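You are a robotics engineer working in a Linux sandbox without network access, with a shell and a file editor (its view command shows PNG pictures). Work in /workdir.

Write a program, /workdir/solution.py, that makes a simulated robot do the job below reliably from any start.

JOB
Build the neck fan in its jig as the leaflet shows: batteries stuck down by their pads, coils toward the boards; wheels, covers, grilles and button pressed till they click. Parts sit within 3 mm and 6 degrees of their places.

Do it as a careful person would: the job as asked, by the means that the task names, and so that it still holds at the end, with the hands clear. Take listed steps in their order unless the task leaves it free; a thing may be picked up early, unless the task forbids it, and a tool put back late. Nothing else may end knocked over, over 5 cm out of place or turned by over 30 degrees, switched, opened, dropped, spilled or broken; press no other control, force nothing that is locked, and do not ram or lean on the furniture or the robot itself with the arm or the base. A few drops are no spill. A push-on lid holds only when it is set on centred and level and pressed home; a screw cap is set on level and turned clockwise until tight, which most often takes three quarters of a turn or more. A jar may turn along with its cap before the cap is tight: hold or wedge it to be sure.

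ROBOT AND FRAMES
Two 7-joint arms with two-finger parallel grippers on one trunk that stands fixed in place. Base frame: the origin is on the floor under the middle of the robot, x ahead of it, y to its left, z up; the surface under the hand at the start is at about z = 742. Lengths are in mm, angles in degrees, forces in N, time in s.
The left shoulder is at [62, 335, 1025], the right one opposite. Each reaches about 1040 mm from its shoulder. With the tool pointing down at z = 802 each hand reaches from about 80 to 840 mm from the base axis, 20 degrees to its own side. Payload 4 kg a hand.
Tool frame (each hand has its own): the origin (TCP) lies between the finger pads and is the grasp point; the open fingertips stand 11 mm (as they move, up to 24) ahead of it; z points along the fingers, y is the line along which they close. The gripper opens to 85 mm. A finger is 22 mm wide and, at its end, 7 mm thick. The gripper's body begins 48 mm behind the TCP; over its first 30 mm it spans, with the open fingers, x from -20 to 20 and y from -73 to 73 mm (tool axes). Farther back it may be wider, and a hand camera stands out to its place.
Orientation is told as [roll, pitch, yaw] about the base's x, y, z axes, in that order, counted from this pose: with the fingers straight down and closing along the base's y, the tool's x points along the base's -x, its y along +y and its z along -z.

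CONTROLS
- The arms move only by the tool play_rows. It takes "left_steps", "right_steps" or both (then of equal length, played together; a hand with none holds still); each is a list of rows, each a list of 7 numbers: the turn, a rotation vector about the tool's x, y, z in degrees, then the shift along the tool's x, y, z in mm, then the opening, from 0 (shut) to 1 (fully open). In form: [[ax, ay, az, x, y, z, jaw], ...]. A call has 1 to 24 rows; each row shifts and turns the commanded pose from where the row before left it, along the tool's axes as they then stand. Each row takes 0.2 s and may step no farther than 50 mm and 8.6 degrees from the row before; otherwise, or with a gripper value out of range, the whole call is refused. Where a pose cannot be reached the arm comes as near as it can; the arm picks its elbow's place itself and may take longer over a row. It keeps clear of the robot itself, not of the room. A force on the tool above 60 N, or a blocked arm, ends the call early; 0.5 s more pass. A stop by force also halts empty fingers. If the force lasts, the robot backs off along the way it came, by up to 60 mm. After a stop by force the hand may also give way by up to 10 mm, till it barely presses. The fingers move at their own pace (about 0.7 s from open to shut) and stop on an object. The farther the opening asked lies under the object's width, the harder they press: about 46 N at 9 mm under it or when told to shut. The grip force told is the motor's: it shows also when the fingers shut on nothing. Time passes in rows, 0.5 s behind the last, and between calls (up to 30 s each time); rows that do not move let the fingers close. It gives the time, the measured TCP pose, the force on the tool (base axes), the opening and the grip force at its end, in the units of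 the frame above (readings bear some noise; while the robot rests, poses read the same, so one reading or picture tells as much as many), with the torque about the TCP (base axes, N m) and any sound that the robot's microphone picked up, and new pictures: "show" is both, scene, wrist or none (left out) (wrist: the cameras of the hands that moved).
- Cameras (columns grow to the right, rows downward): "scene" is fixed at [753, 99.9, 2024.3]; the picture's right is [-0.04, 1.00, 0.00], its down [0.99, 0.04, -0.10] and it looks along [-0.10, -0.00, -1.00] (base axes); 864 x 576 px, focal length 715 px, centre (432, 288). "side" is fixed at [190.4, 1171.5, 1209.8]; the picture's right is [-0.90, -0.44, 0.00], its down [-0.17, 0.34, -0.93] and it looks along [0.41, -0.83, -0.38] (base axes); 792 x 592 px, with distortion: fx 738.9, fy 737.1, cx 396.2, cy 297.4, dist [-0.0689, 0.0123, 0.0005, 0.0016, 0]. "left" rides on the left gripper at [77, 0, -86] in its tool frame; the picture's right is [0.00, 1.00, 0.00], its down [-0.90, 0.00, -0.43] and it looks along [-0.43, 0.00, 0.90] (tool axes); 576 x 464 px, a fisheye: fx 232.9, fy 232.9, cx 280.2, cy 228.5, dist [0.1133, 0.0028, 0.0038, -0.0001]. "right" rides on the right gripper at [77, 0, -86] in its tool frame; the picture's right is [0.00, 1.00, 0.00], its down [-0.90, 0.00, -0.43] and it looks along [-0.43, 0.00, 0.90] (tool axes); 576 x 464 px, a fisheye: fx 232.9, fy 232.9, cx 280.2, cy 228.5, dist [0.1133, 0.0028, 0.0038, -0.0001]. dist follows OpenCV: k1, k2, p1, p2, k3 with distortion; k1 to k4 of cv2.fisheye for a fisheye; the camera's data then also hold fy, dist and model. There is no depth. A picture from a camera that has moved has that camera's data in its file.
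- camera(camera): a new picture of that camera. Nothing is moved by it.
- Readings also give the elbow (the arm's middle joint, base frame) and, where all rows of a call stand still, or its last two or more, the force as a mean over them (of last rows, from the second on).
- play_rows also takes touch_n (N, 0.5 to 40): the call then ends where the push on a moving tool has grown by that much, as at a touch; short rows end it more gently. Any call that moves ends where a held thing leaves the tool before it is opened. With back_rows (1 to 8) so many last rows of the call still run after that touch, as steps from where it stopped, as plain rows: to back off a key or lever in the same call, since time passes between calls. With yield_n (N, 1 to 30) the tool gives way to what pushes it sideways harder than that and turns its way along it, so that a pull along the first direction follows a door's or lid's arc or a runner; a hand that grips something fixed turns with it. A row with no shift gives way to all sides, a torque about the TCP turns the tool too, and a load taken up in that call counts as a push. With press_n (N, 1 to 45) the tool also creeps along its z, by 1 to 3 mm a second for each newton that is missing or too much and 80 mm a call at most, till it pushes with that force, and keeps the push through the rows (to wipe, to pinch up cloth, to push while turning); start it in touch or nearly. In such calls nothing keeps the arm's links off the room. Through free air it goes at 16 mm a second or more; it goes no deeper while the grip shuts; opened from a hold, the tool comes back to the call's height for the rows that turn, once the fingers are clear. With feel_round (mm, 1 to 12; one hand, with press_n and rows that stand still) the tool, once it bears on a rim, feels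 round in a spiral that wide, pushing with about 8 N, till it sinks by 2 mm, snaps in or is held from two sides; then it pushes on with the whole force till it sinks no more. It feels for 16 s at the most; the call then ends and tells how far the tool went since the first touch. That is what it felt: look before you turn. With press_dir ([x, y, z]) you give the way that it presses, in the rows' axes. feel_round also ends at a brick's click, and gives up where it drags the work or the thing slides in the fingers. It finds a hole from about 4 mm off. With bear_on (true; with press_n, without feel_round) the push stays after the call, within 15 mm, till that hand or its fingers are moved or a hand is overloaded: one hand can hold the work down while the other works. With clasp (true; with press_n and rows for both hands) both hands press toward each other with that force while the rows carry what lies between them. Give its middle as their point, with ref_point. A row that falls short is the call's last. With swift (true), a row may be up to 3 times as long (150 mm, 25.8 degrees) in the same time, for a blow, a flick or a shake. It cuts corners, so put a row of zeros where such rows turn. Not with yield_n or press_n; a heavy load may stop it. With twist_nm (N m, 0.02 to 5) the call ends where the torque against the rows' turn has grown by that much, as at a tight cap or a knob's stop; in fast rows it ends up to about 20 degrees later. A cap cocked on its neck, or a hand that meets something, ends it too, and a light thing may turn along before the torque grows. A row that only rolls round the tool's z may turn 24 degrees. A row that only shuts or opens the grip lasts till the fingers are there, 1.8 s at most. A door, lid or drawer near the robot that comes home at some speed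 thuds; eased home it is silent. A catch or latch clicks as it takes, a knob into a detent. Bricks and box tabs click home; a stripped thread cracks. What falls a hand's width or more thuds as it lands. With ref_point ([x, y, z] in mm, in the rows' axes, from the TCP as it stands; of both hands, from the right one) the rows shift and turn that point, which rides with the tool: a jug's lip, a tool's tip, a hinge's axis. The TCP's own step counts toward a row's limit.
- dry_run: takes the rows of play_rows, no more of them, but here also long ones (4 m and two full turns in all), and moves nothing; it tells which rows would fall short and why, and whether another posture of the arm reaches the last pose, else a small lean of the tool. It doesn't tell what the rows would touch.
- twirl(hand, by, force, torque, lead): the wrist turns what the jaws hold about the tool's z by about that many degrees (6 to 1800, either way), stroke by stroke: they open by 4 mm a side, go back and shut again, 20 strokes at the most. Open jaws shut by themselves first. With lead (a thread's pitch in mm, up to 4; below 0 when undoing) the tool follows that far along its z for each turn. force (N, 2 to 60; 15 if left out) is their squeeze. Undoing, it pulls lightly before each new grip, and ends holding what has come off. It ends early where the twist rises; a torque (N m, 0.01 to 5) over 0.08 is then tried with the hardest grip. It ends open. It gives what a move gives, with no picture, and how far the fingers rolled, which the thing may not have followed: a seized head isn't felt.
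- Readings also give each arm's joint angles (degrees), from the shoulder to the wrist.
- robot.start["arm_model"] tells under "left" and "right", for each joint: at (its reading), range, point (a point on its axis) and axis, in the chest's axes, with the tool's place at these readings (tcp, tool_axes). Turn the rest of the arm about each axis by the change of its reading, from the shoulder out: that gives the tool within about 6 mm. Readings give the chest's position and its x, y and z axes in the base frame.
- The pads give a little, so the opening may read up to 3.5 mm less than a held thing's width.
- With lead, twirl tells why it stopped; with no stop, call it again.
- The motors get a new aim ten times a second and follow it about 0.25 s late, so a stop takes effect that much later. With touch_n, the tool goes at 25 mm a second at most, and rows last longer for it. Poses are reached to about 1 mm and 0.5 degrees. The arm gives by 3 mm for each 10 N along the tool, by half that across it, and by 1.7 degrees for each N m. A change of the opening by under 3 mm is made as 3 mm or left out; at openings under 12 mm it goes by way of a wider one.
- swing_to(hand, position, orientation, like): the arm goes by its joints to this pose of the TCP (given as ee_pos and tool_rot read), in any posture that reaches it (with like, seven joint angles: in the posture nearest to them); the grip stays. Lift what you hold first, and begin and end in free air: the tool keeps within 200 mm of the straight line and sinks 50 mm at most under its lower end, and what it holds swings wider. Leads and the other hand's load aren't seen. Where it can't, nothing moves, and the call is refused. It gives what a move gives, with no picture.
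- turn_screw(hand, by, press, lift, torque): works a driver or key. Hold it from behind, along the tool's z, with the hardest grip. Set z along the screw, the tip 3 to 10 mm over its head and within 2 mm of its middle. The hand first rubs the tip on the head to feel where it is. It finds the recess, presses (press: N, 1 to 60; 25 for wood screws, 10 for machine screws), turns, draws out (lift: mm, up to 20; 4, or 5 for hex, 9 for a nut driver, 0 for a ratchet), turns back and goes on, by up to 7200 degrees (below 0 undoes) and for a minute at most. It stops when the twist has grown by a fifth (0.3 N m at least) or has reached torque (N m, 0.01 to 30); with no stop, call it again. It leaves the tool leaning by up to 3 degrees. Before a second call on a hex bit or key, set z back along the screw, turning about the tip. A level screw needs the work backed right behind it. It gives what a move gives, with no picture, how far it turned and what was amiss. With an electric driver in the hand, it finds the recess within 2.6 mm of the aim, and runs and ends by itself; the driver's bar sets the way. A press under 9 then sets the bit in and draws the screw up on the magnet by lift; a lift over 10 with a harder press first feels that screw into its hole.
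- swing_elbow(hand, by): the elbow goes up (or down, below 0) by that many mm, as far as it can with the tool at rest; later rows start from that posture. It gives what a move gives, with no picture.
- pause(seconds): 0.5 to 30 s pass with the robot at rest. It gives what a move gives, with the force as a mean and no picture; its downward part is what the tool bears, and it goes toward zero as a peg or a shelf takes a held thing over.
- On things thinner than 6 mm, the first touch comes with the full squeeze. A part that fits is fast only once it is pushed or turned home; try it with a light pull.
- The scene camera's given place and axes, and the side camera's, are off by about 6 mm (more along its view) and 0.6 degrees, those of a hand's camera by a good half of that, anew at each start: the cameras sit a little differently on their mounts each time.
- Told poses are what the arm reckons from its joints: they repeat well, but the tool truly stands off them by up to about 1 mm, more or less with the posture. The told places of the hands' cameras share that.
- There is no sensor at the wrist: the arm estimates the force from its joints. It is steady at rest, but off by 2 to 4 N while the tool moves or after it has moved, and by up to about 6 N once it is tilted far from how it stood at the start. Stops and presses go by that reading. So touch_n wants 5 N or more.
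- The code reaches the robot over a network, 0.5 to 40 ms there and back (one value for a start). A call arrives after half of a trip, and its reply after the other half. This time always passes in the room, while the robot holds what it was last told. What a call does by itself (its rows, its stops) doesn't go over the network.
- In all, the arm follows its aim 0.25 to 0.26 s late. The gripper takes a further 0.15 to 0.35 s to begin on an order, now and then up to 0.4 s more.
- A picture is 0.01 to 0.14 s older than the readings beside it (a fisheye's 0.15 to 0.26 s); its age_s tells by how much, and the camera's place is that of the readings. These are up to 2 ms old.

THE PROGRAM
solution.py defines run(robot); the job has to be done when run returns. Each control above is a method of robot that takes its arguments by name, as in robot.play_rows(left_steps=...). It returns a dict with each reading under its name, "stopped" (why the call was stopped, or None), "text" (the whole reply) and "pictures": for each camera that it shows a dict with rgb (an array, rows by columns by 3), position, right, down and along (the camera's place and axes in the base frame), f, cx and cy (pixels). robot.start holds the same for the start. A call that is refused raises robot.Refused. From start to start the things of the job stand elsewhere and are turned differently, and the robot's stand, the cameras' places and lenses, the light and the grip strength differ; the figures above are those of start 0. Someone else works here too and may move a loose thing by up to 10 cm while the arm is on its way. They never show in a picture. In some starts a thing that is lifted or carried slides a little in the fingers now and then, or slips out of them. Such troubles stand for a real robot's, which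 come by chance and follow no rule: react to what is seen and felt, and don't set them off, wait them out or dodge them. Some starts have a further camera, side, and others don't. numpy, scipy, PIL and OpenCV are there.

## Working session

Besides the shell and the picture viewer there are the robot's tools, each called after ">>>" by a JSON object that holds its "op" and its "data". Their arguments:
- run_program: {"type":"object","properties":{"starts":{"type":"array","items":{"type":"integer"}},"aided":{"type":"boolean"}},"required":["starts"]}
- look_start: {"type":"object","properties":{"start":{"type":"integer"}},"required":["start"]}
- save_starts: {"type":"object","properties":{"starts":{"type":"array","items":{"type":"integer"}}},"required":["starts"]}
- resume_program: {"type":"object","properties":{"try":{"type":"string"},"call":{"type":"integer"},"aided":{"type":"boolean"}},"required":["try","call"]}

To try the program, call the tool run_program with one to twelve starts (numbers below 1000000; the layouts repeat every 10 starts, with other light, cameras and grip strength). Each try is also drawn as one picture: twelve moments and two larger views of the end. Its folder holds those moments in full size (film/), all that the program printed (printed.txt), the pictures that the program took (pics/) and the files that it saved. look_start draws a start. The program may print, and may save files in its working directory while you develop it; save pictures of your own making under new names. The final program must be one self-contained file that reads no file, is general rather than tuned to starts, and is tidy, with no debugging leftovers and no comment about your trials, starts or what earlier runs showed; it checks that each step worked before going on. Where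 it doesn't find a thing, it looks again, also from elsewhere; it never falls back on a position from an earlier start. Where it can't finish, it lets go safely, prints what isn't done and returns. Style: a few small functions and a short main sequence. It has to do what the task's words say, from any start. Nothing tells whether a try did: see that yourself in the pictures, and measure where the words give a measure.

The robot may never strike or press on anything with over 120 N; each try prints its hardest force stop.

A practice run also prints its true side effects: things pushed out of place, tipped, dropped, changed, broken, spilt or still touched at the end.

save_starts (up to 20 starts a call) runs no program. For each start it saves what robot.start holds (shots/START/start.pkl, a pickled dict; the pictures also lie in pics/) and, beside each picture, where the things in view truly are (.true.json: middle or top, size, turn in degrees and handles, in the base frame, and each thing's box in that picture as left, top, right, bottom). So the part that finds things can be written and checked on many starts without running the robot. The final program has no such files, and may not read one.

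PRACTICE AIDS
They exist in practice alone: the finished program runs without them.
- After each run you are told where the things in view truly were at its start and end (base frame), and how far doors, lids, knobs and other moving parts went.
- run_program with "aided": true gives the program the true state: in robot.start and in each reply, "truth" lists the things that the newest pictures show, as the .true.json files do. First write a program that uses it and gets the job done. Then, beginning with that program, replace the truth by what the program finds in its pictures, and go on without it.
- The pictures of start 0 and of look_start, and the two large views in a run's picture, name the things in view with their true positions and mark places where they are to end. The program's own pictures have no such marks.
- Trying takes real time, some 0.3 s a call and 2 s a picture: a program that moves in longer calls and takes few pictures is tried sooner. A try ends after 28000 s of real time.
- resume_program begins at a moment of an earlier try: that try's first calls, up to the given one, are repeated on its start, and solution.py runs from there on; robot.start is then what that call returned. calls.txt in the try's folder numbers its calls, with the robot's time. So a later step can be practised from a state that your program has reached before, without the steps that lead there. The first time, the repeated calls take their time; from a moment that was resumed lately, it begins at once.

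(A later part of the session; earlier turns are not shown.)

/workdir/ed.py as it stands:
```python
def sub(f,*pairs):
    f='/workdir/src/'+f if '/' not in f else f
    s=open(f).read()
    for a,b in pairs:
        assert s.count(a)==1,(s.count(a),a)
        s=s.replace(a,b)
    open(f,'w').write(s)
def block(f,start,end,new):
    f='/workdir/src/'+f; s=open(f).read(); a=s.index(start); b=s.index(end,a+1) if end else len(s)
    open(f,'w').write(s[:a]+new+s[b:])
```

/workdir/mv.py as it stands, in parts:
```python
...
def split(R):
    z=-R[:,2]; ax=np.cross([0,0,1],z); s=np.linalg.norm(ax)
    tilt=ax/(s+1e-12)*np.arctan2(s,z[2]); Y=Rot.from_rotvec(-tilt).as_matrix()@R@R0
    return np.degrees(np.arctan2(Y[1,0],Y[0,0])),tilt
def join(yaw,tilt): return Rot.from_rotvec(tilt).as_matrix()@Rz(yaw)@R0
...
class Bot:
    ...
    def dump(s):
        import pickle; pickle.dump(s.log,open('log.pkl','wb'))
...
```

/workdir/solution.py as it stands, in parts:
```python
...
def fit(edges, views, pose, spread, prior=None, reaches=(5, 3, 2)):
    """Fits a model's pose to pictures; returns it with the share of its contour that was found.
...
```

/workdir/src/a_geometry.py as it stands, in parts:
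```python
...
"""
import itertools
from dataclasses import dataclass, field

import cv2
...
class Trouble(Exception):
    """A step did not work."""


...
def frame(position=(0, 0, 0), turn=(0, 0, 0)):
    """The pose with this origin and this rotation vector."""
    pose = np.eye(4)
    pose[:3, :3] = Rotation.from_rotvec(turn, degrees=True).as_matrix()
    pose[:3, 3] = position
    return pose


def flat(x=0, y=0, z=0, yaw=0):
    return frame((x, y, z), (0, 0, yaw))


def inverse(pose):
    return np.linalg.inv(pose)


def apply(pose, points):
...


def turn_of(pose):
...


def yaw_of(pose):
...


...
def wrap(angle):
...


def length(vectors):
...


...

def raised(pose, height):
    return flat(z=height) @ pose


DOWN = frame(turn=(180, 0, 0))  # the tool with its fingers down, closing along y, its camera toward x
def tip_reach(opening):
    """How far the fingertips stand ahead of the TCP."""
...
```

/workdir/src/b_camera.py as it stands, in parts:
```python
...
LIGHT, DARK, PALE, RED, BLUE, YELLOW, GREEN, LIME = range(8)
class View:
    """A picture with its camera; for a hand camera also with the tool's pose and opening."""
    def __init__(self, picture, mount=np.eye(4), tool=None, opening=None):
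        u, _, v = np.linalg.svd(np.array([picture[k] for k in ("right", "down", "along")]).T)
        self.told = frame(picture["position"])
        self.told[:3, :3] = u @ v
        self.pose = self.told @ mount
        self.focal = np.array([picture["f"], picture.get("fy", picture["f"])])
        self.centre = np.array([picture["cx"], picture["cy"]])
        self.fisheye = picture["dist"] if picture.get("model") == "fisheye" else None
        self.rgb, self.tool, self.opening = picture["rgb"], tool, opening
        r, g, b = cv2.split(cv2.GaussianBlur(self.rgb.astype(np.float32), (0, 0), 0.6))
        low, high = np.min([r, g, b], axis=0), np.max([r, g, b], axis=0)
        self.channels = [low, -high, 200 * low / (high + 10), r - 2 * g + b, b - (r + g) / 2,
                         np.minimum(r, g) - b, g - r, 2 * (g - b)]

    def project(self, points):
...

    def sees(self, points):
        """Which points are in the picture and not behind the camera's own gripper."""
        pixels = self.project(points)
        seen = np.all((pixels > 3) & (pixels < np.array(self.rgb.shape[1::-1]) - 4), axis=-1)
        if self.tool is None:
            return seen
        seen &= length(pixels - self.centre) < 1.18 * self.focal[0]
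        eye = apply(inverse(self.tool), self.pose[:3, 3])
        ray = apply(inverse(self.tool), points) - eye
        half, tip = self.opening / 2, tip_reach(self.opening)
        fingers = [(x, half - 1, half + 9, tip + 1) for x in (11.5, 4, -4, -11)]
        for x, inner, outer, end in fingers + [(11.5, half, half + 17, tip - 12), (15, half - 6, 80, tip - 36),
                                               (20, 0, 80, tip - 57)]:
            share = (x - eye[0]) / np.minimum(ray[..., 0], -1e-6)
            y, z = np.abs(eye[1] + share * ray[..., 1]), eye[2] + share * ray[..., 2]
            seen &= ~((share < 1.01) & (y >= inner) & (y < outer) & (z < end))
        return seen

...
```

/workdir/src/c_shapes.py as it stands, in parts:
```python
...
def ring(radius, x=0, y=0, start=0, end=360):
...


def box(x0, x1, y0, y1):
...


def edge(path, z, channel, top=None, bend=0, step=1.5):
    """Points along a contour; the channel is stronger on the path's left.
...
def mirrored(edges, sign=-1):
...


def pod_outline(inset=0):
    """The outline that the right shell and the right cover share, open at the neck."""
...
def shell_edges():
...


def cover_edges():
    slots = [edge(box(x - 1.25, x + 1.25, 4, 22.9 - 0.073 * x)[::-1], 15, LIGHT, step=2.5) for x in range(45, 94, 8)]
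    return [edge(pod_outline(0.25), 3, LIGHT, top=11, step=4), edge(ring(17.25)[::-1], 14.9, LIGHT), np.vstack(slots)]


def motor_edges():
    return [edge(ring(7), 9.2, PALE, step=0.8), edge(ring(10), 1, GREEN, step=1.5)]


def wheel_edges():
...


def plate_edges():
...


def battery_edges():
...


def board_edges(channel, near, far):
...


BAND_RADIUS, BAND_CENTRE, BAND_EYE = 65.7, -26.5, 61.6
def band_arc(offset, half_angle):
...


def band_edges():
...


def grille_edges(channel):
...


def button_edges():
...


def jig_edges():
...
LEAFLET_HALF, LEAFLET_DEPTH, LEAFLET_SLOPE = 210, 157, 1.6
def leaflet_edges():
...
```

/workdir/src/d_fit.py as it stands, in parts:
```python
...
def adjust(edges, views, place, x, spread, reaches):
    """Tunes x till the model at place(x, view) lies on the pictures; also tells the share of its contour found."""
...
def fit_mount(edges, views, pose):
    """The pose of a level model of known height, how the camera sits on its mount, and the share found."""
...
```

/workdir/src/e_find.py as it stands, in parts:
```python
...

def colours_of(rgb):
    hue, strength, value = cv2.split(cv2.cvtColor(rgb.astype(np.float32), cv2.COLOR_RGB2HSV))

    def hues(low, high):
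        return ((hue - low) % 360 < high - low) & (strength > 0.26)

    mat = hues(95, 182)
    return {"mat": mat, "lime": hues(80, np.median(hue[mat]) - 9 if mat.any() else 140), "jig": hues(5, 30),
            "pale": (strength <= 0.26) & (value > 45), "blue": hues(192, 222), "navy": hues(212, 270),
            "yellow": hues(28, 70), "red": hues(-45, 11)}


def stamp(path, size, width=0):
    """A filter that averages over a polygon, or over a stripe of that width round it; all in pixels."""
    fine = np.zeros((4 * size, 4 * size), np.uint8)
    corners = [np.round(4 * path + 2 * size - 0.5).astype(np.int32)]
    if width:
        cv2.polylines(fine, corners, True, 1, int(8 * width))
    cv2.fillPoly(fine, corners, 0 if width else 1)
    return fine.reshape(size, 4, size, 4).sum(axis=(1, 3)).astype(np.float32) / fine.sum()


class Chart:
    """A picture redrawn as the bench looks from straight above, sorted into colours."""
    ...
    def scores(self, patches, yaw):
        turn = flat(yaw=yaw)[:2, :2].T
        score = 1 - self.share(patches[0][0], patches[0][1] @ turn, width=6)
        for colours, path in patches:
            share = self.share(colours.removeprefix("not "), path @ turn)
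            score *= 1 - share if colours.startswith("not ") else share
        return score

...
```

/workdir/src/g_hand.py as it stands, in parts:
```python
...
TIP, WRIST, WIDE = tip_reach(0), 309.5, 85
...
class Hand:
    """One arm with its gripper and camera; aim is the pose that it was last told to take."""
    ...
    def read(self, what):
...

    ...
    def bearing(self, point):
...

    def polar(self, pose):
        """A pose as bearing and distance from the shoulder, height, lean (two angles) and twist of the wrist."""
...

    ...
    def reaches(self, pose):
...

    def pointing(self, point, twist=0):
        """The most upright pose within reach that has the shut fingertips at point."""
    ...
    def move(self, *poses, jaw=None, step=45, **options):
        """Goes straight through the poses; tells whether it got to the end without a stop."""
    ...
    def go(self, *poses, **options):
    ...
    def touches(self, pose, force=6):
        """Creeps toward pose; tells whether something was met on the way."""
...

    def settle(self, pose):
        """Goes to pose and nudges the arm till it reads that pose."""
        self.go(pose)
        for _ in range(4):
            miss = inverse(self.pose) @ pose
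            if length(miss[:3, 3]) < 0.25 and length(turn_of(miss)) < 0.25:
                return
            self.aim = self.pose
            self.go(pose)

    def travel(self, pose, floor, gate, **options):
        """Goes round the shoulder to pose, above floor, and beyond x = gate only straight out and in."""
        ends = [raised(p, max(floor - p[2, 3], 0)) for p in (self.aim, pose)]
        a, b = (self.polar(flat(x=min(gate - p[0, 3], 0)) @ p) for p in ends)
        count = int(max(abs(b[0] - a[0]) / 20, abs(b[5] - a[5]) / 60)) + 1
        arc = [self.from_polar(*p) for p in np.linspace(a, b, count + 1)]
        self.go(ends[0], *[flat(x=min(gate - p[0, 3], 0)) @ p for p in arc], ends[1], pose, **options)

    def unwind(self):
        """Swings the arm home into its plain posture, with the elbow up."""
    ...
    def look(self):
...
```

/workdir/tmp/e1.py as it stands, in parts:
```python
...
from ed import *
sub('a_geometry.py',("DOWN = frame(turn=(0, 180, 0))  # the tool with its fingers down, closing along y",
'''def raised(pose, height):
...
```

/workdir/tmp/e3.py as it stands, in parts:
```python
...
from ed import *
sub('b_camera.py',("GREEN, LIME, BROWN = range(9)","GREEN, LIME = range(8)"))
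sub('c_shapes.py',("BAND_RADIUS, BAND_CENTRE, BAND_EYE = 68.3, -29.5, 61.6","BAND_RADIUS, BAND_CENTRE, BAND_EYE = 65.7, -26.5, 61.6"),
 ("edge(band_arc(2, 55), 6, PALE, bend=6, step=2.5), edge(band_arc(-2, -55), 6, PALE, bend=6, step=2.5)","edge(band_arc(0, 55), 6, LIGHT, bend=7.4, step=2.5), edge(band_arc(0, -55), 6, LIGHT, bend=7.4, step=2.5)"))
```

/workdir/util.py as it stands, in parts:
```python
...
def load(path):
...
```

View /workdir/tmp/a.png

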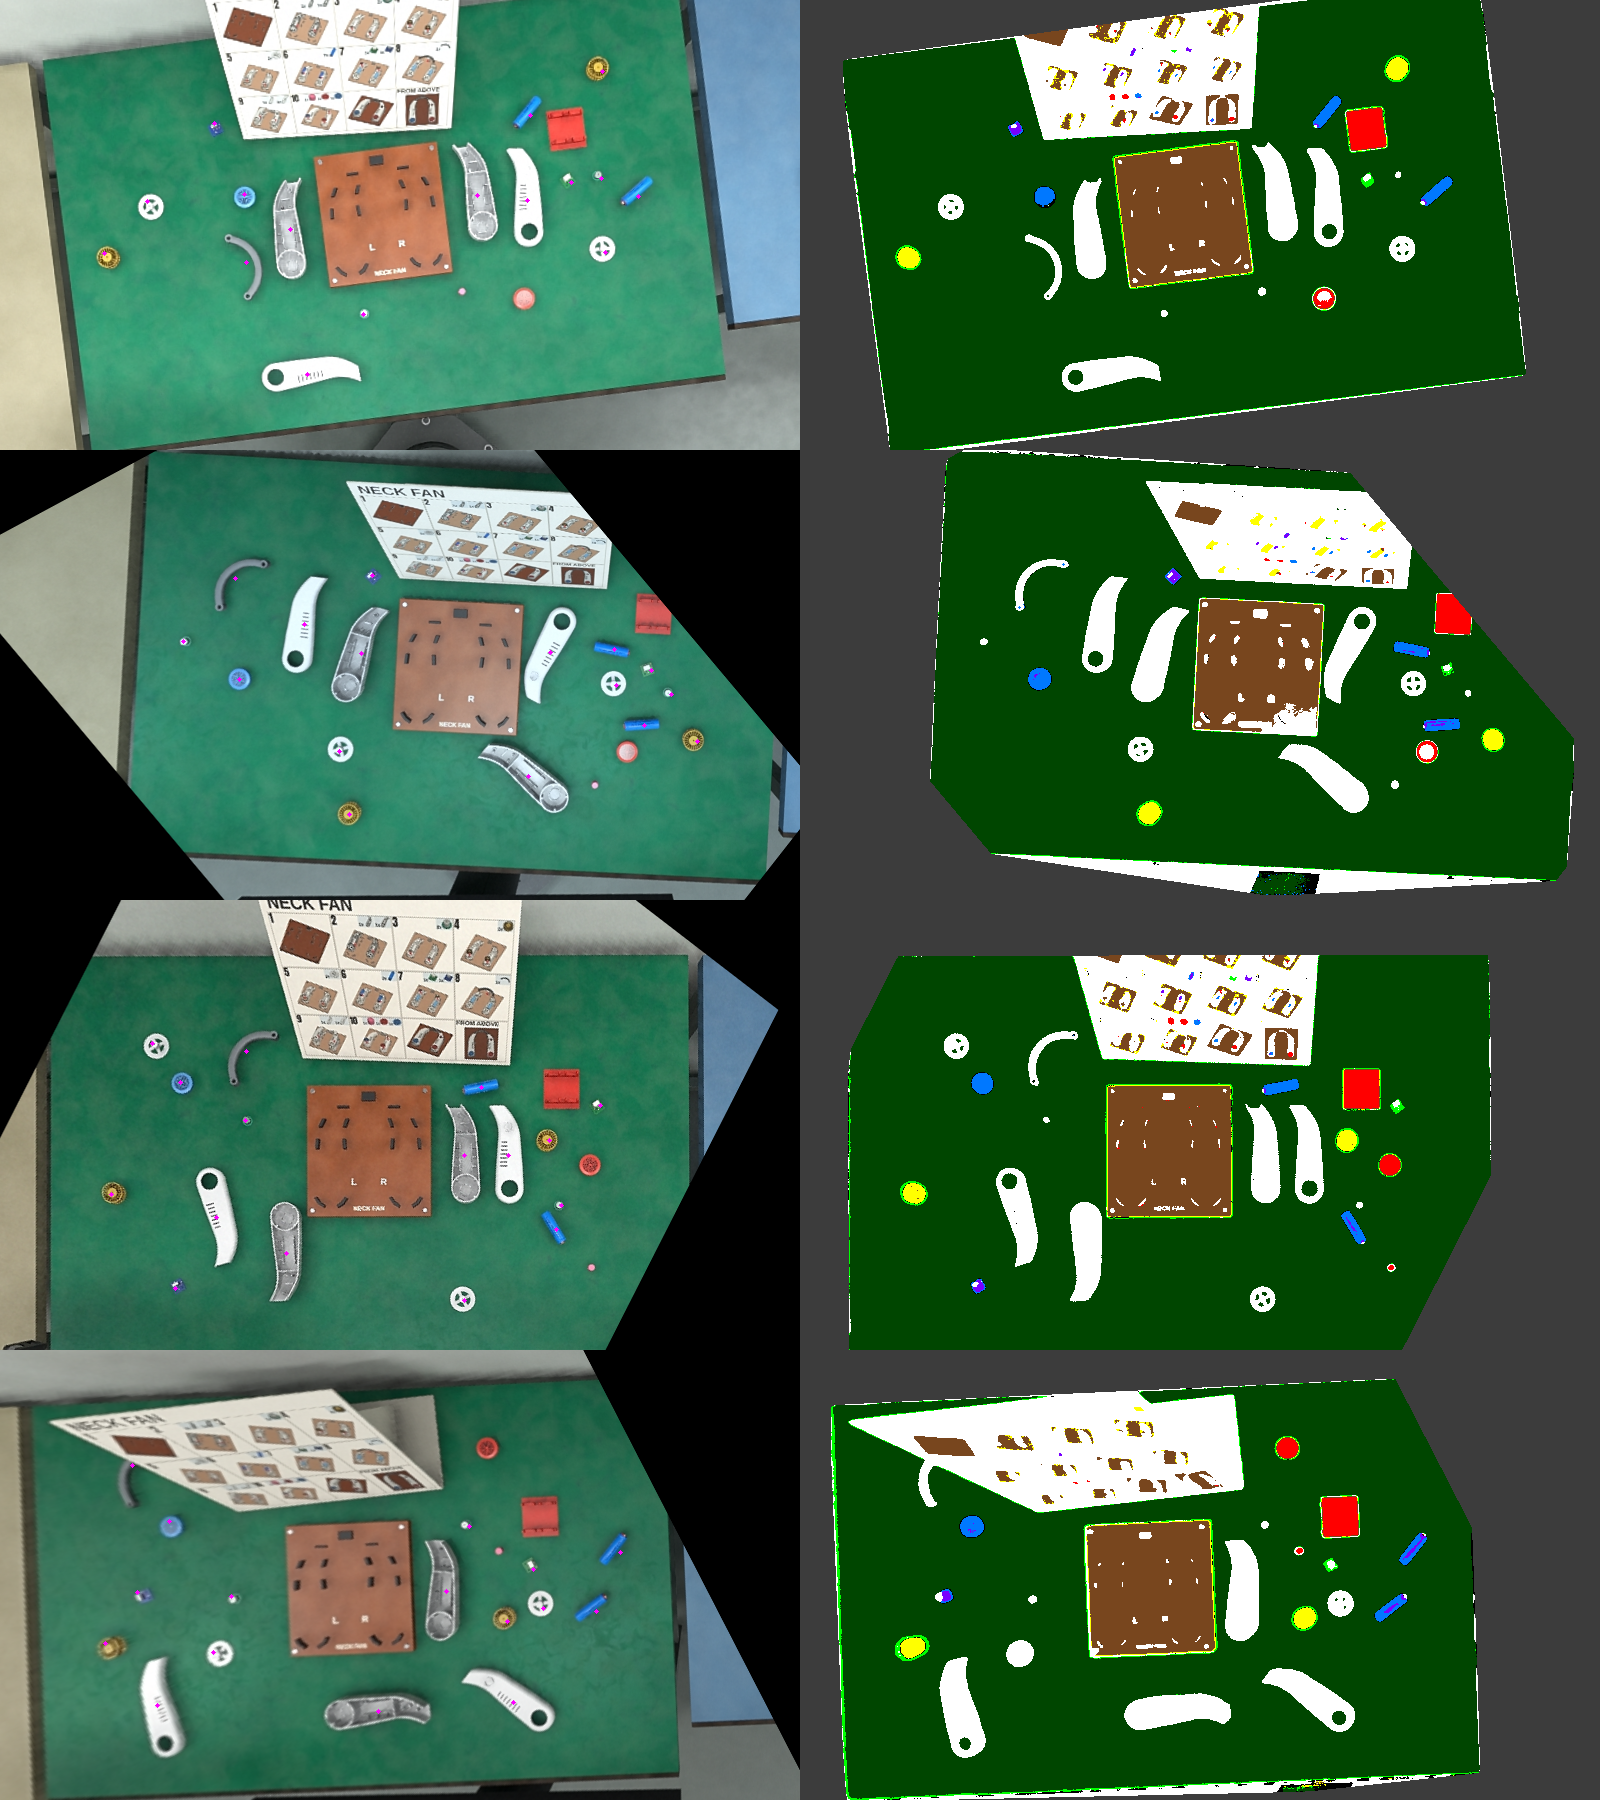

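```bash
cd /workdir && cat > tmp/e4.py <<'E'
import sys; sys.path.insert(0,'/workdir')
from ed import *
sub('a_geometry.py',("import itertools\nfrom dataclasses import dataclass, field\n","import itertools\nfrom dataclasses import dataclass, replace\n"),
 ("def raised(pose, height):","def levelled(pose):\n    return flat(*pose[:3, 3], yaw_of(pose))\n\n\ndef raised(pose, height):"))
sub('b_camera.py',('''        self.rgb, self.tool, self.opening = picture["rgb"], tool, opening
''','''        self.rgb, self.tool, self.opening = picture["rgb"], tool, opening
        self.free = np.pad(np.ones(np.subtract(self.rgb.shape[:2], 8), np.uint8), 4)
'''),
('''    def sees(self, points):
        """Which points are in the picture and not behind the camera's own gripper."""
        pixels = self.project(points)
        seen = np.all((pixels > 3) & (pixels < np.array(self.rgb.shape[1::-1]) - 4), axis=-1)
''','''    def hide(self, points):
        """Leaves out what lies behind the body that these points span."""
        cv2.fillPoly(self.free, [cv2.convexHull(self.project(points).astype(np.int32))], 0)

    def sees(self, points):
        """Which points are in the picture, not left out and not behind the camera's own gripper."""
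        pixels = self.project(points)
        at = np.clip(pixels, 0, np.subtract(self.free.shape[::-1], 1)).astype(int)
        seen = self.free[at[..., 1], at[..., 0]] > 0
'''))
block('e_find.py','def colours_of','def stamp','''def colours_of(rgb):
    hue, strength, value = cv2.split(cv2.cvtColor(rgb.astype(np.float32), cv2.COLOR_RGB2HSV))

    def hues(low, high, least=0.26):
        return ((hue - low) % 360 < high - low) & (strength > least) & (strength * value > 14)

    mat, red = hues(95, 182), hues(-45, 11, 0.12)
    return {"mat": mat, "lime": hues(80, np.median(hue[mat]) - 9 if mat.any() else 140), "jig": hues(5, 30, 0.15),
            "pale": (strength <= 0.26) & (value > 45) & ~red, "blue": hues(192, 222), "navy": hues(212, 270),
            "yellow": hues(28, 70), "red": red}


''')
sub('e_find.py',("score = 1 - self.share(patches[0][0], patches[0][1] @ turn, width=6)","score = (1 - self.share(patches[0][0], patches[0][1] @ turn, width=6)) ** 2"))
sub('c_shapes.py',("edge(ring(10), 1, GREEN, step=1.5)","edge(ring(10), 1, GREEN, step=3)"),
("def cover_edges():","def cover_edges():"))
sub('g_hand.py',('''        self.go(ends[0], *[flat(x=min(gate - p[0, 3], 0)) @ p for p in arc], ends[1], pose, **options)
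''','''        detour = [flat(x=min(gate - p[0, 3], 0)) @ p for p in arc]
        close = length((pose - self.aim)[:2, 3]) < 90 and abs(b[5] - a[5]) < 120
        self.go(ends[0], *([] if close else detour), ends[1], pose, **options)
        self.aim = self.pose
'''),
('''    def settle(self, pose):
        """Goes to pose and nudges the arm till it reads that pose."""
        self.go(pose)
        for _ in range(4):
''','''    def settle(self, pose, **options):
        """Goes to pose and nudges the arm till it reads that pose."""
        self.go(pose, **options)
        for _ in range(4):
'''))
E
python3 tmp/e4.py
cat > src/f_parts.py <<'E'

# ---------------------------------------------------------------- the parts, in the leaflet's order

@dataclass(eq=False)
class Part:
    name: str
    edges: np.ndarray
    patches: list  # its colours from above
    height: float
    width: float  # between the fingers
    tips: float  # the fingertips' height over its underside
    seat: tuple  # its place on the base
    entry: float  # how far over its seat it first meets something
    grips: tuple = tuple((0, 0, heading) for heading in range(0, 360, 15))  # x, y and the camera's side
    symmetry: float = 360  # the least turn that leaves it the same
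    pitch: float = 16  # how far the hand may lean as it sets it in
    presses: tuple = ()  # where it is pressed home
    clicks: bool = False
    base: str = "shell"
    side: str = "right"

    def __post_init__(self):
        self.edges = np.vstack(self.edges)
        self.outline = self.patches[0][1]
        self.middle = np.r_[(self.outline.min(axis=0) + self.outline.max(axis=0)) / 2, self.height / 2]
        self.yaws = [0] if self.symmetry == ROUND else list(range(0, self.symmetry, 5))
        self.title = f"{self.side} {self.name}".strip()

    def on_left(self, **changes):
        mirror = dict(side="left", edges=mirrored(self.edges), seat=np.multiply(self.seat, (1, -1, 1)),
                      patches=[(colours, path * (1, -1)) for colours, path in self.patches],
                      grips=[(x, -y, -heading) for x, y, heading in self.grips],
                      presses=[(x, -y) for x, y in self.presses])
        return replace(self, **{**mirror, **changes})


def pod_patches(well):
    return [("pale", pod_outline()), (well, ring(12)), ("pale", ring(4, 115, -14)), ("pale", ring(4, 160, 27)),
            ("not pale", ring(4, 110, 34)), ("not pale", ring(4, 163, -9))]


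def board_patches(colour, near, far):
    return [(f"{colour} pale", box(-12, 12, -12, 12)), ("pale", box(near, far, -5, 5)), (colour, box(-12, -2, -5, 5))]


def band_grips():
    return [(BAND_CENTRE + BAND_RADIUS * np.cos(np.radians(a)), BAND_RADIUS * np.sin(np.radians(a)), a + side)
            for a, side in ((0, 90), (0, -90), (-22, 90), (22, -90))]


ROUND = 1
SHELL = Part("shell", shell_edges(), pod_patches("pale"), height=22, width=52, tips=7, seat=(-82, -75, 0), entry=9,
             grips=((57, 0, 0), (57, 0, 180)), base="jig")
MOTOR = Part("motor", motor_edges(), [("pale", ring(7)), ("not lime red", ring(14))], height=13.6, width=14, tips=3.5,
             seat=(0, 0, 2), entry=3, symmetry=ROUND, pitch=8)
WHEEL = Part("wheel", wheel_edges(), [("yellow", ring(20.5))], height=12.6, width=41, tips=8.6, seat=(0, 0, 5),
             entry=13, symmetry=ROUND, pitch=8, presses=((0, 0),), clicks=True)
PLATE = Part("window plate", plate_edges(),
             [("pale", ring(25.4)), ("not pale", ring(3, 8.3, 8.3)), ("not pale", ring(3, -8.3, -8.3))],
             height=9.6, width=13, tips=3.5, seat=(0, 0, 18), entry=4, symmetry=90)
BATTERY = Part("battery", battery_edges(), [("blue", box(-34, 34, -9, 9))], height=19.3, width=18, tips=8,
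               seat=(65.6, 0, 2), entry=6, grips=((0, 0, 0), (0, 0, 180)), pitch=8, presses=((0, 0),))
BOARD = Part("board", board_edges(LIME, 0.8, 9.4), board_patches("lime", 2, 8), height=9.6, width=8.6, tips=5,
             seat=(124.1, 3, 9.7), entry=5, grips=((5.1, 1.5, 90), (5.1, 1.5, -90)), pitch=8)
BAND = Part("neck band", band_edges(), [("pale", np.vstack([band_arc(7, 72), band_arc(-7, -72)]))], height=12,
            width=14, tips=2, seat=(70, 0, 4.5), entry=13, grips=band_grips(), base="jig", side="")
COVER = Part("cover", cover_edges(), pod_patches("not pale"), height=15, width=51.5, tips=4.5, seat=(0, 0, 19),
             entry=4, grips=((66, 0, 0), (66, 0, 180)), presses=((70, 0), (30, 0), (145, 9)), clicks=True)
BUTTON = Part("button", button_edges(), [("red", ring(6.5))], height=10, width=13, tips=5, seat=(123.5, 3, 15),
              entry=4, symmetry=ROUND, presses=((0, 0),), clicks=True, base="cover")
GRILLE = Part("grille", grille_edges(RED), [("red", ring(21))], height=9, width=42, tips=4, seat=(0, 0, 11.8),
              entry=4, symmetry=ROUND, pitch=8, presses=((0, 0),), clicks=True, base="cover")
PARTS = [SHELL, SHELL.on_left(), MOTOR, MOTOR.on_left(), WHEEL, WHEEL.on_left(), PLATE, PLATE.on_left(),
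         BATTERY, BATTERY.on_left(), BOARD,
         BOARD.on_left(edges=board_edges(BLUE, 1, 6.5), patches=board_patches("navy", 1.5, 6), width=5.5,
                       grips=((3.75, -1.5, 90), (3.75, -1.5, -90))),
         BAND, COVER, COVER.on_left(), BUTTON, GRILLE,
         GRILLE.on_left(edges=grille_edges(BLUE), patches=[("blue", ring(21))])]

E
cat > src/h_bench.py <<'E'

# ---------------------------------------------------------------- the bench

JIG, JIG_HALF, JIG_HEIGHT = np.vstack(jig_edges()), np.array([132, 124]), 12
FIXED = 0.01  # a spread that lets nothing move


def clearance(tool, opening, points):
    """How far the gripper stays from these points; below zero it would hit one."""
    tip, half = tip_reach(opening), opening / 2
    x, y, z = apply(inverse(tool), points).T
    blocks = [(-11, 11, half + 9, tip), (-12, 12, half + 17, tip - 14), (-20, 20, 73, tip - 38), (-45, 100, 45, -62)]
    return min(np.max([back - x, x - front, abs(y) - wide, z - end], axis=0).min(initial=99)
               for back, front, wide, end in blocks)


class Bench:
    """The hands and what is known of the table, the jig, the leaflet and the parts built in."""

    def __init__(self, robot):
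        self.robot, self.hands = robot, [Hand(robot, "left"), Hand(robot, "right")]
        self.height, self.gate, self.scene_mount = 742, 600, np.eye(4)
        self.jig, self.leaflet = None, np.zeros((0, 3))
        self.built = {}  # each part's pose in the jig's axes

    def park(self, *hands):
        for hand in hands:
            if length((hand.pose - hand.home)[:3, 3]) > 20:
                hand.travel(hand.home, self.height + 100, self.gate)
                if abs(hand.read("joint angles")[2]) > 15:
                    hand.unwind()

    def send(self, hand, pose, **options):
        self.park(*[other for other in self.hands if other is not hand])
        hand.travel(pose, self.height + 100, self.gate, **options)

    def allows(self, hand, pose):
        high = raised(pose, max(self.height + 100 - pose[2, 3], 0))
        return hand.reaches(pose) and hand.reaches(high) and clearance(pose, 60, self.leaflet) > 8

    def nearest_hand(self, point):
        return min(self.hands, key=lambda hand: length(point - hand.shoulder))

    def on_jig(self, points, margin=0):
        return np.all(np.abs(apply(inverse(self.jig), points)[..., :2]) < JIG_HALF + margin, axis=-1)

    def scene(self):
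        self.park(*self.hands)
        return View(self.robot.camera(camera="scene")["pictures"]["scene"], self.scene_mount)

    def chart(self, view, centre=(650, 100), half=(450, 800), height=8, step=2):
        if len(self.leaflet):
            view.hide(self.leaflet)
        return Chart(view, (*centre[:2], self.height + height), half, step)


def calibrate(bench, hand, jig):
    """Finds the jig as this arm reckons it, by touch and sight, and how the hand's camera sits."""
    spot = (-88, 75 * hand.side, 0)
    bench.send(hand, hand.pointing(apply(raised(jig, 150), spot)))
    views = [hand.look()]
    jig, share = fit(jig_edges()[0], views, jig, (30, 30, 15, FIXED, FIXED, 8), (40, 25, 12, 6, 3))
    for x, y, twist in ((-90, 80, -120), (-120, -40, -50), (10, 90, 0), (-120, -20, 50), (-80, 80, 120)):
        bench.send(hand, hand.pointing(apply(jig, (x, y * hand.side, 55)), twist))
        views.append(hand.look())
    jig = fit_mount(JIG, views, jig)[0]
    chart = Chart(views[0], jig[:3, 3], (150, 150), 1)
    bare = chart.share("jig", ring(20))
    spots = apply(jig, [spot, (-35, 85 * hand.side, 0), (-90, 0, 0)])
    spot = max(spots, key=lambda p: round(bare.flat[length(chart.points - p).argmin()], 1))
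    bench.send(hand, raised(hand.pointing(spot), 25), jaw=0)
    if share < 0.6 or not hand.touches(raised(hand.pointing(spot), -20)):
        raise Trouble("the jig is not where it seemed")
    jig[2, 3] = apply(hand.pose, [(-11, 0, TIP), (11, 0, TIP)])[:, 2].min() + 0.3
    hand.jig, hand.mount, share = fit_mount(JIG, views, jig)
    log('cal', hand.name, six(hand.jig), hand.mount[:3, 3], turn_of(hand.mount), share)  #dbg
    hand.go(raised(hand.pose, 50))
    hand.go(jaw=WIDE)
    if share < 0.6:
        raise Trouble(f"the {hand.name} camera does not make out the jig")


def survey(bench):
    """Finds the jig, the table's height and the leaflet, and sets the cameras right."""
    for hand in bench.hands:
        hand.unwind()
    scene = bench.scene()
    chart = bench.chart(scene, height=JIG_HEIGHT, step=4)
    jig = chart.spots([("jig", box(-132, 132, -124, 124))], range(-30, 31, 3))[0][1]
    for hand in bench.hands:
        calibrate(bench, hand, jig)
        jig = bench.jig = hand.jig.copy()
        bench.height = jig[2, 3] - JIG_HEIGHT
    seen = fit(jig_edges()[0], [scene], jig, (30, 30, FIXED, FIXED, FIXED, 1), (14, 8, 4, 2))[0]
    scene.pose = jig @ inverse(seen) @ scene.pose
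    bench.scene_mount = inverse(scene.told) @ scene.pose
    fits = [fit(leaflet_edges(), [scene], jig @ flat(172, y, -JIG_HEIGHT), (30, 60, FIXED, FIXED, FIXED, 8),
                (25, 15, 8, 4, 2)) for y in (-150, -75, 0, 75, 150)]
    leaflet = max(fits, key=lambda found: found[1])[0]
    log('leaflet', six(inverse(jig) @ leaflet), [f[1] for f in fits])  #dbg
    front = [(x, y, x * LEAFLET_SLOPE) for x in np.linspace(0, LEAFLET_DEPTH, 24) for y in np.linspace(-1, 1, 29)]
    back = [(x, y, z) for x in range(0, 241, 15) for y in (-1, 1) for z in range(0, 251, 15) if z < x * LEAFLET_SLOPE]
    bench.leaflet = apply(leaflet, np.array(front + back) * (1, LEAFLET_HALF, 1))
    bench.gate = bench.leaflet[:, 0].min() - 110

E
cat > src/i_look.py <<'E'

# ---------------------------------------------------------------- looking for a part

@dataclass
class Sighting:
    pose: np.ndarray
    hand: Hand
    views: list


def close_views(bench, hand, point):
    """Pictures of a point from three sides, each taken when it is asked for."""
    for twist in (0, 55, -55):
        for back in (60, 90, 120, 150, 180):
            pose = hand.pointing(apply(flat(*point, hand.bearing(point)), (-back, 0, 0)) * (1, 1, 0)
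                                 + (0, 0, bench.height + 76), twist)
            if bench.allows(hand, pose):
                bench.send(hand, pose, jaw=WIDE)
                yield hand.look()
                break


def spots_of(bench, part, view, **area):
    """Where a picture may show this part lying loose, the likeliest place first."""
    level = 0.6 * part.height
    spots = bench.chart(view, height=level, **area).spots(part.patches, part.yaws)
    twins = [bench.jig @ pose for other, pose in bench.built.items() if other.name == part.name]
    log('   spots', part.title, [(round(float(s), 2), *p[:2, 3].round().tolist()) for s, p in spots if s > .1])  #dbg
    return [raised(pose, -level) for score, pose in spots
            if score > 0.15 and all(length((pose - twin)[:2, 3]) > 30 for twin in twins)]


def measure(part, views, pose, reaches=(8, 5, 3, 2)):
    """The part's pose near the given one, level unless a tilt fits clearly better, and the share found."""
    turn = FIXED if part.symmetry == ROUND else 6
    level = fit(part.edges, views, levelled(pose), (5, 5, 5, FIXED, FIXED, turn), reaches)
    tilted = fit(part.edges, views, pose, (5, 5, 5, FIXED if part.name == "battery" else 6, 6, turn), reaches)
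    return tilted if tilted[1] > level[1] + 0.1 else level


def coil_forward(pose, views):
    """The battery's pose with its x toward the end that shows the red coil."""
    def redness(end):
        points = apply(end, list(itertools.product((34.5, 35.5, 36.5), (-2, 0, 2), (8, 10, 12, 14))))
        colours = [cv2.remap(view.rgb, view.project(points)[None].astype(np.float32), None, cv2.INTER_LINEAR)[0]
                   for view in views]
        return np.maximum(np.array(colours, float) @ (1, -1, 0), 0).mean()

    log('   coil', redness(pose), redness(pose @ flat(yaw=180)))  #dbg
    return max(pose, pose @ flat(yaw=180), key=redness)


def inspect(bench, hand, part, guess, follow=True):
    """Looks closely for the part round a guess; None if it is not there."""
    point, half = apply(guess, part.middle), 125 + length(part.outline - part.middle[:2]).max()
    more = close_views(bench, hand, point)
    views = list(itertools.islice(more, 1))
    spots = spots_of(bench, part, views[0], centre=point, half=(half, half), step=half / 140) if views else []
    for spot in sorted(spots[:3], key=lambda spot: length(apply(spot, part.middle) - point) > 45):
        if length((apply(spot, part.middle) - point)[:2]) > 45:
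            return inspect(bench, hand, part, spot, follow=False) if follow else None
        views += more
        up = views[0].pose[:3, 3] - apply(spot, part.middle)
        heights = (0, 12, 24, 36, 46) if bench.on_jig(point, 40) else (0,)
        pose, share = max((measure(part, views, frame(up * z / up[2]) @ spot) for z in heights), key=lambda f: f[1])
        log('  seen', part.title, hand.name, six(pose) - [0, 0, bench.height, 0, 0, 0], share)  #dbg
        keep('seen', part, views, pose)  #dbg
        if share > 0.6:
            return Sighting(coil_forward(pose, views) if part.name == "battery" else pose, hand, views)
    return None


def guesses(bench, part):
    """Places worth a close look: from the scene camera first, then from a sweep with the hands' cameras."""
    spots = spots_of(bench, part, bench.scene())
    pair = part.name in ("motor", "wheel", "window plate", "battery")
    yield from sorted(spots[:1 + pair], key=lambda pose: pose[1, 3], reverse=part.side == "left") + spots[1 + pair:4]
    for x, y in ((760, 620), (760, 330), (430, 620), (430, 250), (600, 50), (430, -100), (760, -120), (760, -420),
                 (430, -420)):
        point = np.array([min(x, bench.gate + 60), y, bench.height + 170])
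        hand = bench.nearest_hand(point)
        bench.send(hand, hand.pointing(point - (60, 0, 0)), jaw=WIDE)
        yield from spots_of(bench, part, hand.look(), centre=(x + 50, y), half=(280, 280), step=1.5)[:2]


def find(bench, part, hints):
    for guess in itertools.chain(hints, guesses(bench, part)):
        sighting = inspect(bench, bench.nearest_hand(apply(guess, part.middle)), part, guess)
        if sighting:
            return sighting
    raise Lost(f"the {part.title} is nowhere to be seen the right way up")


def obstacles(bench, part, sighting):
    """Points on top of whatever else lies round a part."""
    chart = Chart(sighting.views[0], apply(sighting.pose, part.middle), (110, 110), 2)
    own = apply(sighting.pose, np.c_[part.outline, np.full(len(part.outline), part.middle[2])])
    corners = [np.round((own - chart.points[0, 0])[:, :2] / chart.step).astype(np.int32)]
    taken = cv2.morphologyEx(np.uint8(chart.bench & (chart.colours["mat"] == 0)), cv2.MORPH_OPEN, np.ones((2, 2)))
    cv2.polylines(cv2.fillPoly(taken, corners, 0), corners, True, 0, 7)
    points = chart.points[taken > 0]
    points[:, 2] = bench.height + JIG_HEIGHT * bench.on_jig(points, 4) + 20 * (chart.colours["jig"][taken > 0] == 0)
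    return points

E
cat > src/j_plan.py <<'E'

# ---------------------------------------------------------------- choosing a grasp

PITCHES = (0, 8, -8, 16, -16, 24, 32, 40, 48)


@dataclass
class Grasp:
    cost: float
    hand: Hand
    grip: np.ndarray  # the tool's pose in the part's axes
    turn: float  # the part's turn in its seat; None if it first has to be set down elsewhere


def base_of(bench, part):
    """The contour and the pose in the jig's axes of what this part is set on."""
    for other, pose in bench.built.items():
        if (other.name, other.side) == (part.base, part.side):
            return other.edges, pose
    return JIG, np.eye(4)


def seat_of(bench, hand, part, turn=0):
    return hand.jig @ base_of(bench, part)[1] @ flat(*part.seat, turn)


def grip_on(part, x, y, heading, pitch, tips):
    """The tool's pose in the part's axes; the more it leans, the nearer the pads' low corner is to the middle."""
    corner = np.copysign(11, pitch)
    return (flat(x, y, tips, heading) @ DOWN @ frame((-corner * np.exp(-abs(pitch) / 25), 0, 0), (0, pitch, 0))
            @ flat(corner, 0, -tip_reach(part.width)))


def grasps(bench, part, pose, direct):
    """The grasps within reach; direct ones also let the same hand set the part in."""
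    for hand, (x, y, heading), pitch in itertools.product(bench.hands, part.grips, PITCHES):
        if direct and abs(pitch) > part.pitch:
            continue
        grip = grip_on(part, x, y, heading, pitch, part.tips if direct else min(part.tips, 3))
        turn = -part.symmetry * round(heading / part.symmetry) if direct else None
        tools = [pose @ grip] + ([seat_of(bench, hand, part, turn) @ grip] if direct else [])
        if all(bench.allows(hand, tool) for tool in tools):
            strain = sum((hand.polar(tool)[5] / 80) ** 2 + ((hand.polar(tool)[1] - 520) / 150) ** 2 for tool in tools)
            yield Grasp(abs(pitch) + strain + abs(y) / 5 + (0 if direct else 40), hand, grip, turn)


def choose_grasp(bench, part, sighting, ways=(True, False)):
    around = obstacles(bench, part, sighting)

    def cost(grasp):
        return grasp.cost + 15 * max(2 - clearance(sighting.pose @ grasp.grip, part.width + 10, around), 0)

    options = [grasp for direct in ways for grasp in grasps(bench, part, sighting.pose, direct)]
    if not options:
        raise Lost(f"the {part.title} lies out of reach")
    g = min(options, key=cost); log('  grasp', g.hand.name, 'turn', g.turn, 'cost', g.cost, cost(g), g.hand.polar(sighting.pose @ g.grip))  #dbg
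    return min(options, key=cost)


def free_place(bench, part, grasp):
    """A pose on the bare mat that this grasp reaches and from which the part can be taken to its seat."""
    chart = bench.chart(bench.scene(), height=0)
    room = chart.step * cv2.distanceTransform(np.uint8(chart.colours["mat"]), cv2.DIST_L2, 3)
    footprint = np.c_[part.outline, 0 * part.outline[:, 0]]
    points = chart.points[::8, ::8][room[::8, ::8] > 40]
    points = points[np.argsort(length(points[:, :2] - (500, bench.jig[1, 3] / 2)))]
    for margin, point, twist in itertools.product((40, 25), points, (0, 30, -30, 60, -60, 90, -90)):
        yaw = grasp.hand.bearing(point) + twist - yaw_of(grasp.grip @ DOWN)
        pose = flat(*point, yaw) @ flat(*-part.middle[:2])
        cells = (apply(pose, footprint) - chart.points[0, 0])[:, 1::-1].T / chart.step
        if (map_coordinates(room, cells, order=0).min() > margin and bench.allows(grasp.hand, pose @ grasp.grip)
                and all(any(grasps(bench, part, pose @ flat(yaw=end), True))
                        for end in ((0, 180) if part.name == "battery" else (0,)))):
            return pose
    raise Trouble(f"there is no room to set the {part.title} down")

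E
cat > src/k_work.py <<'E'

# ---------------------------------------------------------------- handling a part

def pick(bench, part, sighting, grasp):
    """Takes the part up; returns its pose in the tool's axes."""
    hand = grasp.hand
    if hand is not sighting.hand:
        again = measure(part, list(close_views(bench, hand, apply(sighting.pose, part.middle))), sighting.pose)[0]
        sighting = Sighting(again, hand, [])
    bench.send(hand, raised(sighting.pose @ grasp.grip, 32), jaw=WIDE)
    spread = (3, 3, 0.2, FIXED, FIXED, FIXED if part.symmetry == ROUND else 1)
    view = hand.look()
    pose, share = fit(part.edges, [view], sighting.pose, spread, (4, 3, 2))
    log('  last look', six(inverse(sighting.pose) @ pose), share)  #dbg
    keep('pre', part, [view], pose)  #dbg
    if share < 0.4:
        raise Trouble(f"the {part.title} is no longer where it was")
    hand.settle(raised(pose @ grasp.grip, part.height), jaw=part.width + 10)
    if hand.touches(pose @ grasp.grip) and hand.pose[2, 3] > (pose @ grasp.grip)[2, 3] + 1.5:
        raise Trouble(f"the fingers do not get round the {part.title}")
    hand.settle(pose @ grasp.grip)
    hand.go(jaw=part.width - 9)
    log('  grip', hand.read("opening"), hand.read("grasp_force"), six(inverse(pose @ grasp.grip) @ hand.pose), hand.read("ft_force"))  #dbg
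    if not -4 < hand.read("opening") - part.width < 2.5:
        hand.go(jaw=part.width + 10)
        raise Trouble(f"the fingers missed the {part.title}")
    hand.go(raised(hand.aim, 30), step=12)
    return inverse(grasp.grip)


def fit_held(part, views, held):
    """The part's pose in the tool's axes as these pictures show it, and the share found."""
    pads = flat(z=tip_reach(part.width) - 3)

    def slid(x):
        return pads @ frame(x[:3], x[3:6]) @ inverse(pads) @ held

    spread = (2, 0.5, 0.5, 0.3, 1.5, FIXED if part.symmetry == ROUND else 2)
    x, share = adjust(part.edges, views, lambda x, view: view.tool @ slid(x), np.zeros(6), spread, (8, 5, 3, 2))
    log('  held', x, share)  #dbg
    keep('held', part, views, views[0].tool @ slid(x), held)  #dbg
    return slid(x), share


def aim(bench, hand, part, held, turn):
    """Brings the part over its seat, looking at both; returns the tool's pose with the part seated."""
    hover = raised(seat_of(bench, hand, part, turn) @ inverse(held), max(part.entry + 8, 30 - part.seat[2]))
    aside = hand.jig @ flat(y=-apply(inverse(hand.jig), apply(hover, (-30, 0, 70)))[1], z=12) @ inverse(hand.jig) @ hover
    views = []
    for pose in ([aside] if bench.allows(hand, aside) else []) + [hover]:
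        bench.send(hand, pose)
        views.append(hand.look())
        fit_held(part, views[-1:], held)  #dbg
    held, share = fit_held(part, views, held)
    for view in views:
        view.hide(apply(view.tool @ held, part.edges[:, :3] + 2 * part.edges[:, 3:6]))
    edges, pose = base_of(bench, part)
    base, share = fit(edges, views, hand.jig @ pose, (1, 1, 0.3, FIXED, FIXED, 0.5), (4, 3, 2))
    log('  base', six(inverse(hand.jig @ pose) @ base), share)  #dbg
    keep('base', part, views, base, edges)  #dbg
    return base @ flat(*part.seat, turn) @ inverse(held)


def lower(hand, part, seated):
    """Lowers the part into its seat, trying a little to each side where it bears on something."""
    stop = 22.6 - part.tips - part.seat[2] if part.name == "wheel" else -2
    proud = stop + 1 if part.name == "wheel" else 3.5 if part.clicks else 1.2
    shifts = np.vstack([[(0, 0)], ring(0.9)[:-1:8], ring(1.8)[4::8]])
    hand.settle(raised(seated, max(part.entry + 6, 26 - part.seat[2])))
    if hand.touches(raised(seated, part.entry + 2)):
        raise Trouble(f"something is in the way of the {part.title}")
    for shift in shifts:
        hand.settle(flat(*shift, part.entry + 1) @ seated)
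        met = hand.touches(flat(*shift, stop) @ seated)
        log('  lower', shift, met, (hand.pose - seated)[:3, 3], turn_of(hand.pose @ inverse(seated)), hand.read("ft_force"))  #dbg
        if hand.pose[2, 3] - seated[2, 3] < proud:
            return
    raise Trouble(f"the {part.title} does not go into its seat")


def release(hand, part):
    hand.go(jaw=part.width + 4)
    hand.go(raised(hand.pose, 30), step=12)


def press(bench, hand, part, seat):
    """Presses the part home with shut fingers; tells whether it clicked."""
    for x, y in part.presses:
        point = apply(seat, (x, y, part.height))
        top = hand.pointing(point, wrap(yaw_of(hand.jig) - hand.bearing(point)))
        bench.send(hand, raised(top, 20), jaw=0)
        hand.settle(raised(top, 10))
        hand.touches(raised(top, -4))
        hand.aim, clicked = hand.pose, False
        for _ in range(16):
            log('  press', (hand.pose - top)[:3, 3], hand.read("ft_force"))  #dbg
            missing = (0, 0, 54 if part.clicks else 32) - hand.read("ft_force")
            clicked = "click" in hand.reading["text"]
            if clicked or missing[2] < 3:
                break
            hand.move(frame(np.clip(-missing / (6, 6, 3), -4, 4)) @ hand.aim, step=2)
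        hand.robot.pause(seconds=2)
        hand.go(raised(top, 20), step=12)
        if clicked:
            return True
    return False


def check(bench, hand, part, seat):
    """The part's pose in the jig's axes, once pictures show it in its seat."""
    views = list(close_views(bench, hand, apply(seat, part.middle)))
    pose, share = measure(part, views, seat, (5, 3, 2))
    off = inverse(seat) @ pose
    log('  CHECK', part.title, six(off), share, six(inverse(hand.jig) @ pose))  #dbg
    keep('check', part, views, pose)  #dbg
    return inverse(hand.jig) @ pose


def move_aside(bench, part, sighting, grasp):
    """Sets the part down on the bare mat within easy reach; returns that place."""
    place, hand = free_place(bench, part, grasp), grasp.hand
    held = pick(bench, part, sighting, grasp)
    bench.send(hand, raised(place @ inverse(held), 15))
    hand.touches(raised(place @ inverse(held), -4))
    log('  set down', six(place), (hand.pose @ held - place)[:3, 3], hand.read("joint angles"))  #dbg
    release(hand, part)
    return place


def build_in(bench, part):
    hints = []
    for _ in range(6):
        try:
            sighting = find(bench, part, hints)
            hints = [sighting.pose]
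            grasp = choose_grasp(bench, part, sighting)
            if grasp.turn is None:
                hints = [move_aside(bench, part, sighting, grasp)]
                continue
            hand = grasp.hand
            held = pick(bench, part, sighting, grasp)
            try:
                lower(hand, part, aim(bench, hand, part, held, grasp.turn))
            finally:
                release(hand, part)
            seat = seat_of(bench, hand, part)
            log('  clicked', press(bench, hand, part, seat))
            bench.built[part] = check(bench, hand, part, seat)
            return
        except Trouble as trouble:
            print(f"{part.title}: {trouble}")
            log('  TROUBLE', trouble)  #dbg
            if 'seat' in str(trouble) or 'in the way' in str(trouble): break  #dbg
    raise Lost(f"the {part.title} could not be built in")


def clear_batteries(bench):
    """Moves any battery that lies on the jig or against another thing to the bare mat."""
    for guess in spots_of(bench, BATTERY, bench.scene())[:2]:
        sighting = inspect(bench, bench.nearest_hand(guess[:3, 3]), BATTERY, guess)
        if sighting:
            near = np.abs(apply(inverse(sighting.pose), obstacles(bench, BATTERY, sighting)))
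            if np.sum((near[:, 0] < 46) & (near[:, 1] < 21)) > 10:
                move_aside(bench, BATTERY, sighting, choose_grasp(bench, BATTERY, sighting, ways=(False,)))


def run(robot):
    bench = Bench(robot)
    try:
        survey(bench)
        clear_batteries(bench)
        for part in PARTS:
            log('PART', part.title); checkpoint(bench)  #dbg
            build_in(bench, part)
    except (Trouble, Lost, robot.Refused) as trouble:
        print(f"Stopped: {trouble}.")
    bench.park(*bench.hands)
    missing = [part.title for part in PARTS if part not in bench.built]
    print("Not done: " + ", ".join(missing) if missing else "The neck fan is built.")
E
python3 - <<'E'
from ed import *
sub('a_geometry.py',('''    """A step did not work."""
''','''    """A step did not work, but may if it is tried again."""


class Lost(Exception):
    """The job cannot go on."""
'''))
E
cat > dbg.py <<'E'


import pickle as _pk, time as _tm
np.set_printoptions(suppress=True, linewidth=220, precision=2)
_D = dict(n=0, t=0, out=None, keep=[], pics=[])
def six(T): return np.r_[T[:3,3],turn_of(flat(yaw=-yaw_of(T))@T)[:2],yaw_of(T)]
def log(*a):
    print(f"[{_D['n']} {_D['t']:.0f}s]", *[round(float(v),2) if isinstance(v,(float,np.floating)) else v for v in a], file=_D['out'], flush=True)
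def keep(tag, part, views, pose, extra=None):
    _D['keep'].append(dict(tag=tag, part=part.title, n=_D['n'], pose=pose, extra=extra, views=[([i for i,p in enumerate(_D['pics']) if p['rgb'] is v.rgb][0], inverse(v.told)@v.pose, v.tool, v.opening) for v in views]))
def checkpoint(b):
    _pk.dump(dict(n=_D['n'], b={k:v for k,v in vars(b).items() if k not in('robot','hands','built')}, built={p.title:v for p,v in b.built.items()},
        hands=[{k:v for k,v in vars(h).items() if k!='robot'} for h in b.hands]), open(f"cp{len(b.built)}.pkl",'wb'))
class _Spy:
    def __init__(s, r): s._r=r; s.start={k:v for k,v in r.start.items() if k!='pictures'}; s.Refused=r.Refused
    def __getattr__(s, k):
        def f(**kw):
            _D['n']+=1
            r=getattr(s._r,k)(**kw); _D['t']=r.get('t',_D['t'])
            for c,p in (r.get('pictures') or {}).items(): p['truth']=r.get('truth'); p['n']=_D['n']; p['cam']=c; _D['pics'].append(p)
            snd=[l for l in r['text'].splitlines() if any(w in l.lower() for w in('sound','click','thud','crack','hear'))]
            if snd: log('  SOUND', snd, [(k,r[k]) for k in r if 'sound' in k or 'hear' in k])
            if r.get('stopped') and 'as much as was asked' not in r['stopped']: log('  STOP', r['stopped'])
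            return r
        return f
_run=run
RESUME=None
def run(robot):
    _D['out']=open('out.txt','w'); t0=_tm.time()
    if RESUME:
        C=_pk.load(open(RESUME,'rb')); _D['n']=C['n']; g=globals(); bi=build_in
        def sv(b):
            vars(b).update(C['b']); b.built={p:C['built'][p.title] for p in PARTS if p.title in C['built']}
            for h,d in zip(b.hands,C['hands']): vars(h).update(d)
        g['survey']=sv; g['clear_batteries']=lambda b:None; g['build_in']=lambda b,p: None if p in b.built else bi(b,p)
    try: _run(_Spy(robot))
    finally:
        log('END real', round(_tm.time()-t0), 'cpu', round(_tm.process_time()), 'pics', len(_D['pics']))
        _pk.dump(dict(keep=_D['keep'], pics=[{k:v for k,v in p.items() if k!='rgb'} for p in _D['pics']]), open('keep.pkl','wb'))
E
cat > build.sh <<'E'
#!/bin/sh
# build.sh            debug build;  build.sh resume RUN N  debug build from checkpoint N;  build.sh final
cd /workdir
if [ "$1" = final ]; then cat src/*.py | grep -v '#dbg' > solution.py
else cat src/*.py dbg.py > solution.py
  if [ "$1" = resume ]; then sed -i "s|^RESUME=None|RESUME='/workdir/runs/$2/cp$3.pkl'|" solution.py; python3 -c "import pickle;print('call',pickle.load(open('/workdir/runs/$2/cp$3.pkl','rb'))['n'])"; shift 3; fi
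  for f in "$@"; do cat $f >> solution.py; done
fi
python3 -c "exec(open('solution.py').read())" && wc -l solution.py
E
./build.sh; ls runs/007_start3/pics | head -4; df -h /workdir | tail -1; python3 -V
```

```text
1122 solution.py
000_left.json
000_left.png
000_right.json
000_right.png
/dev/vda        252G  2.2G   79G   3% /
Python 3.13.15
```

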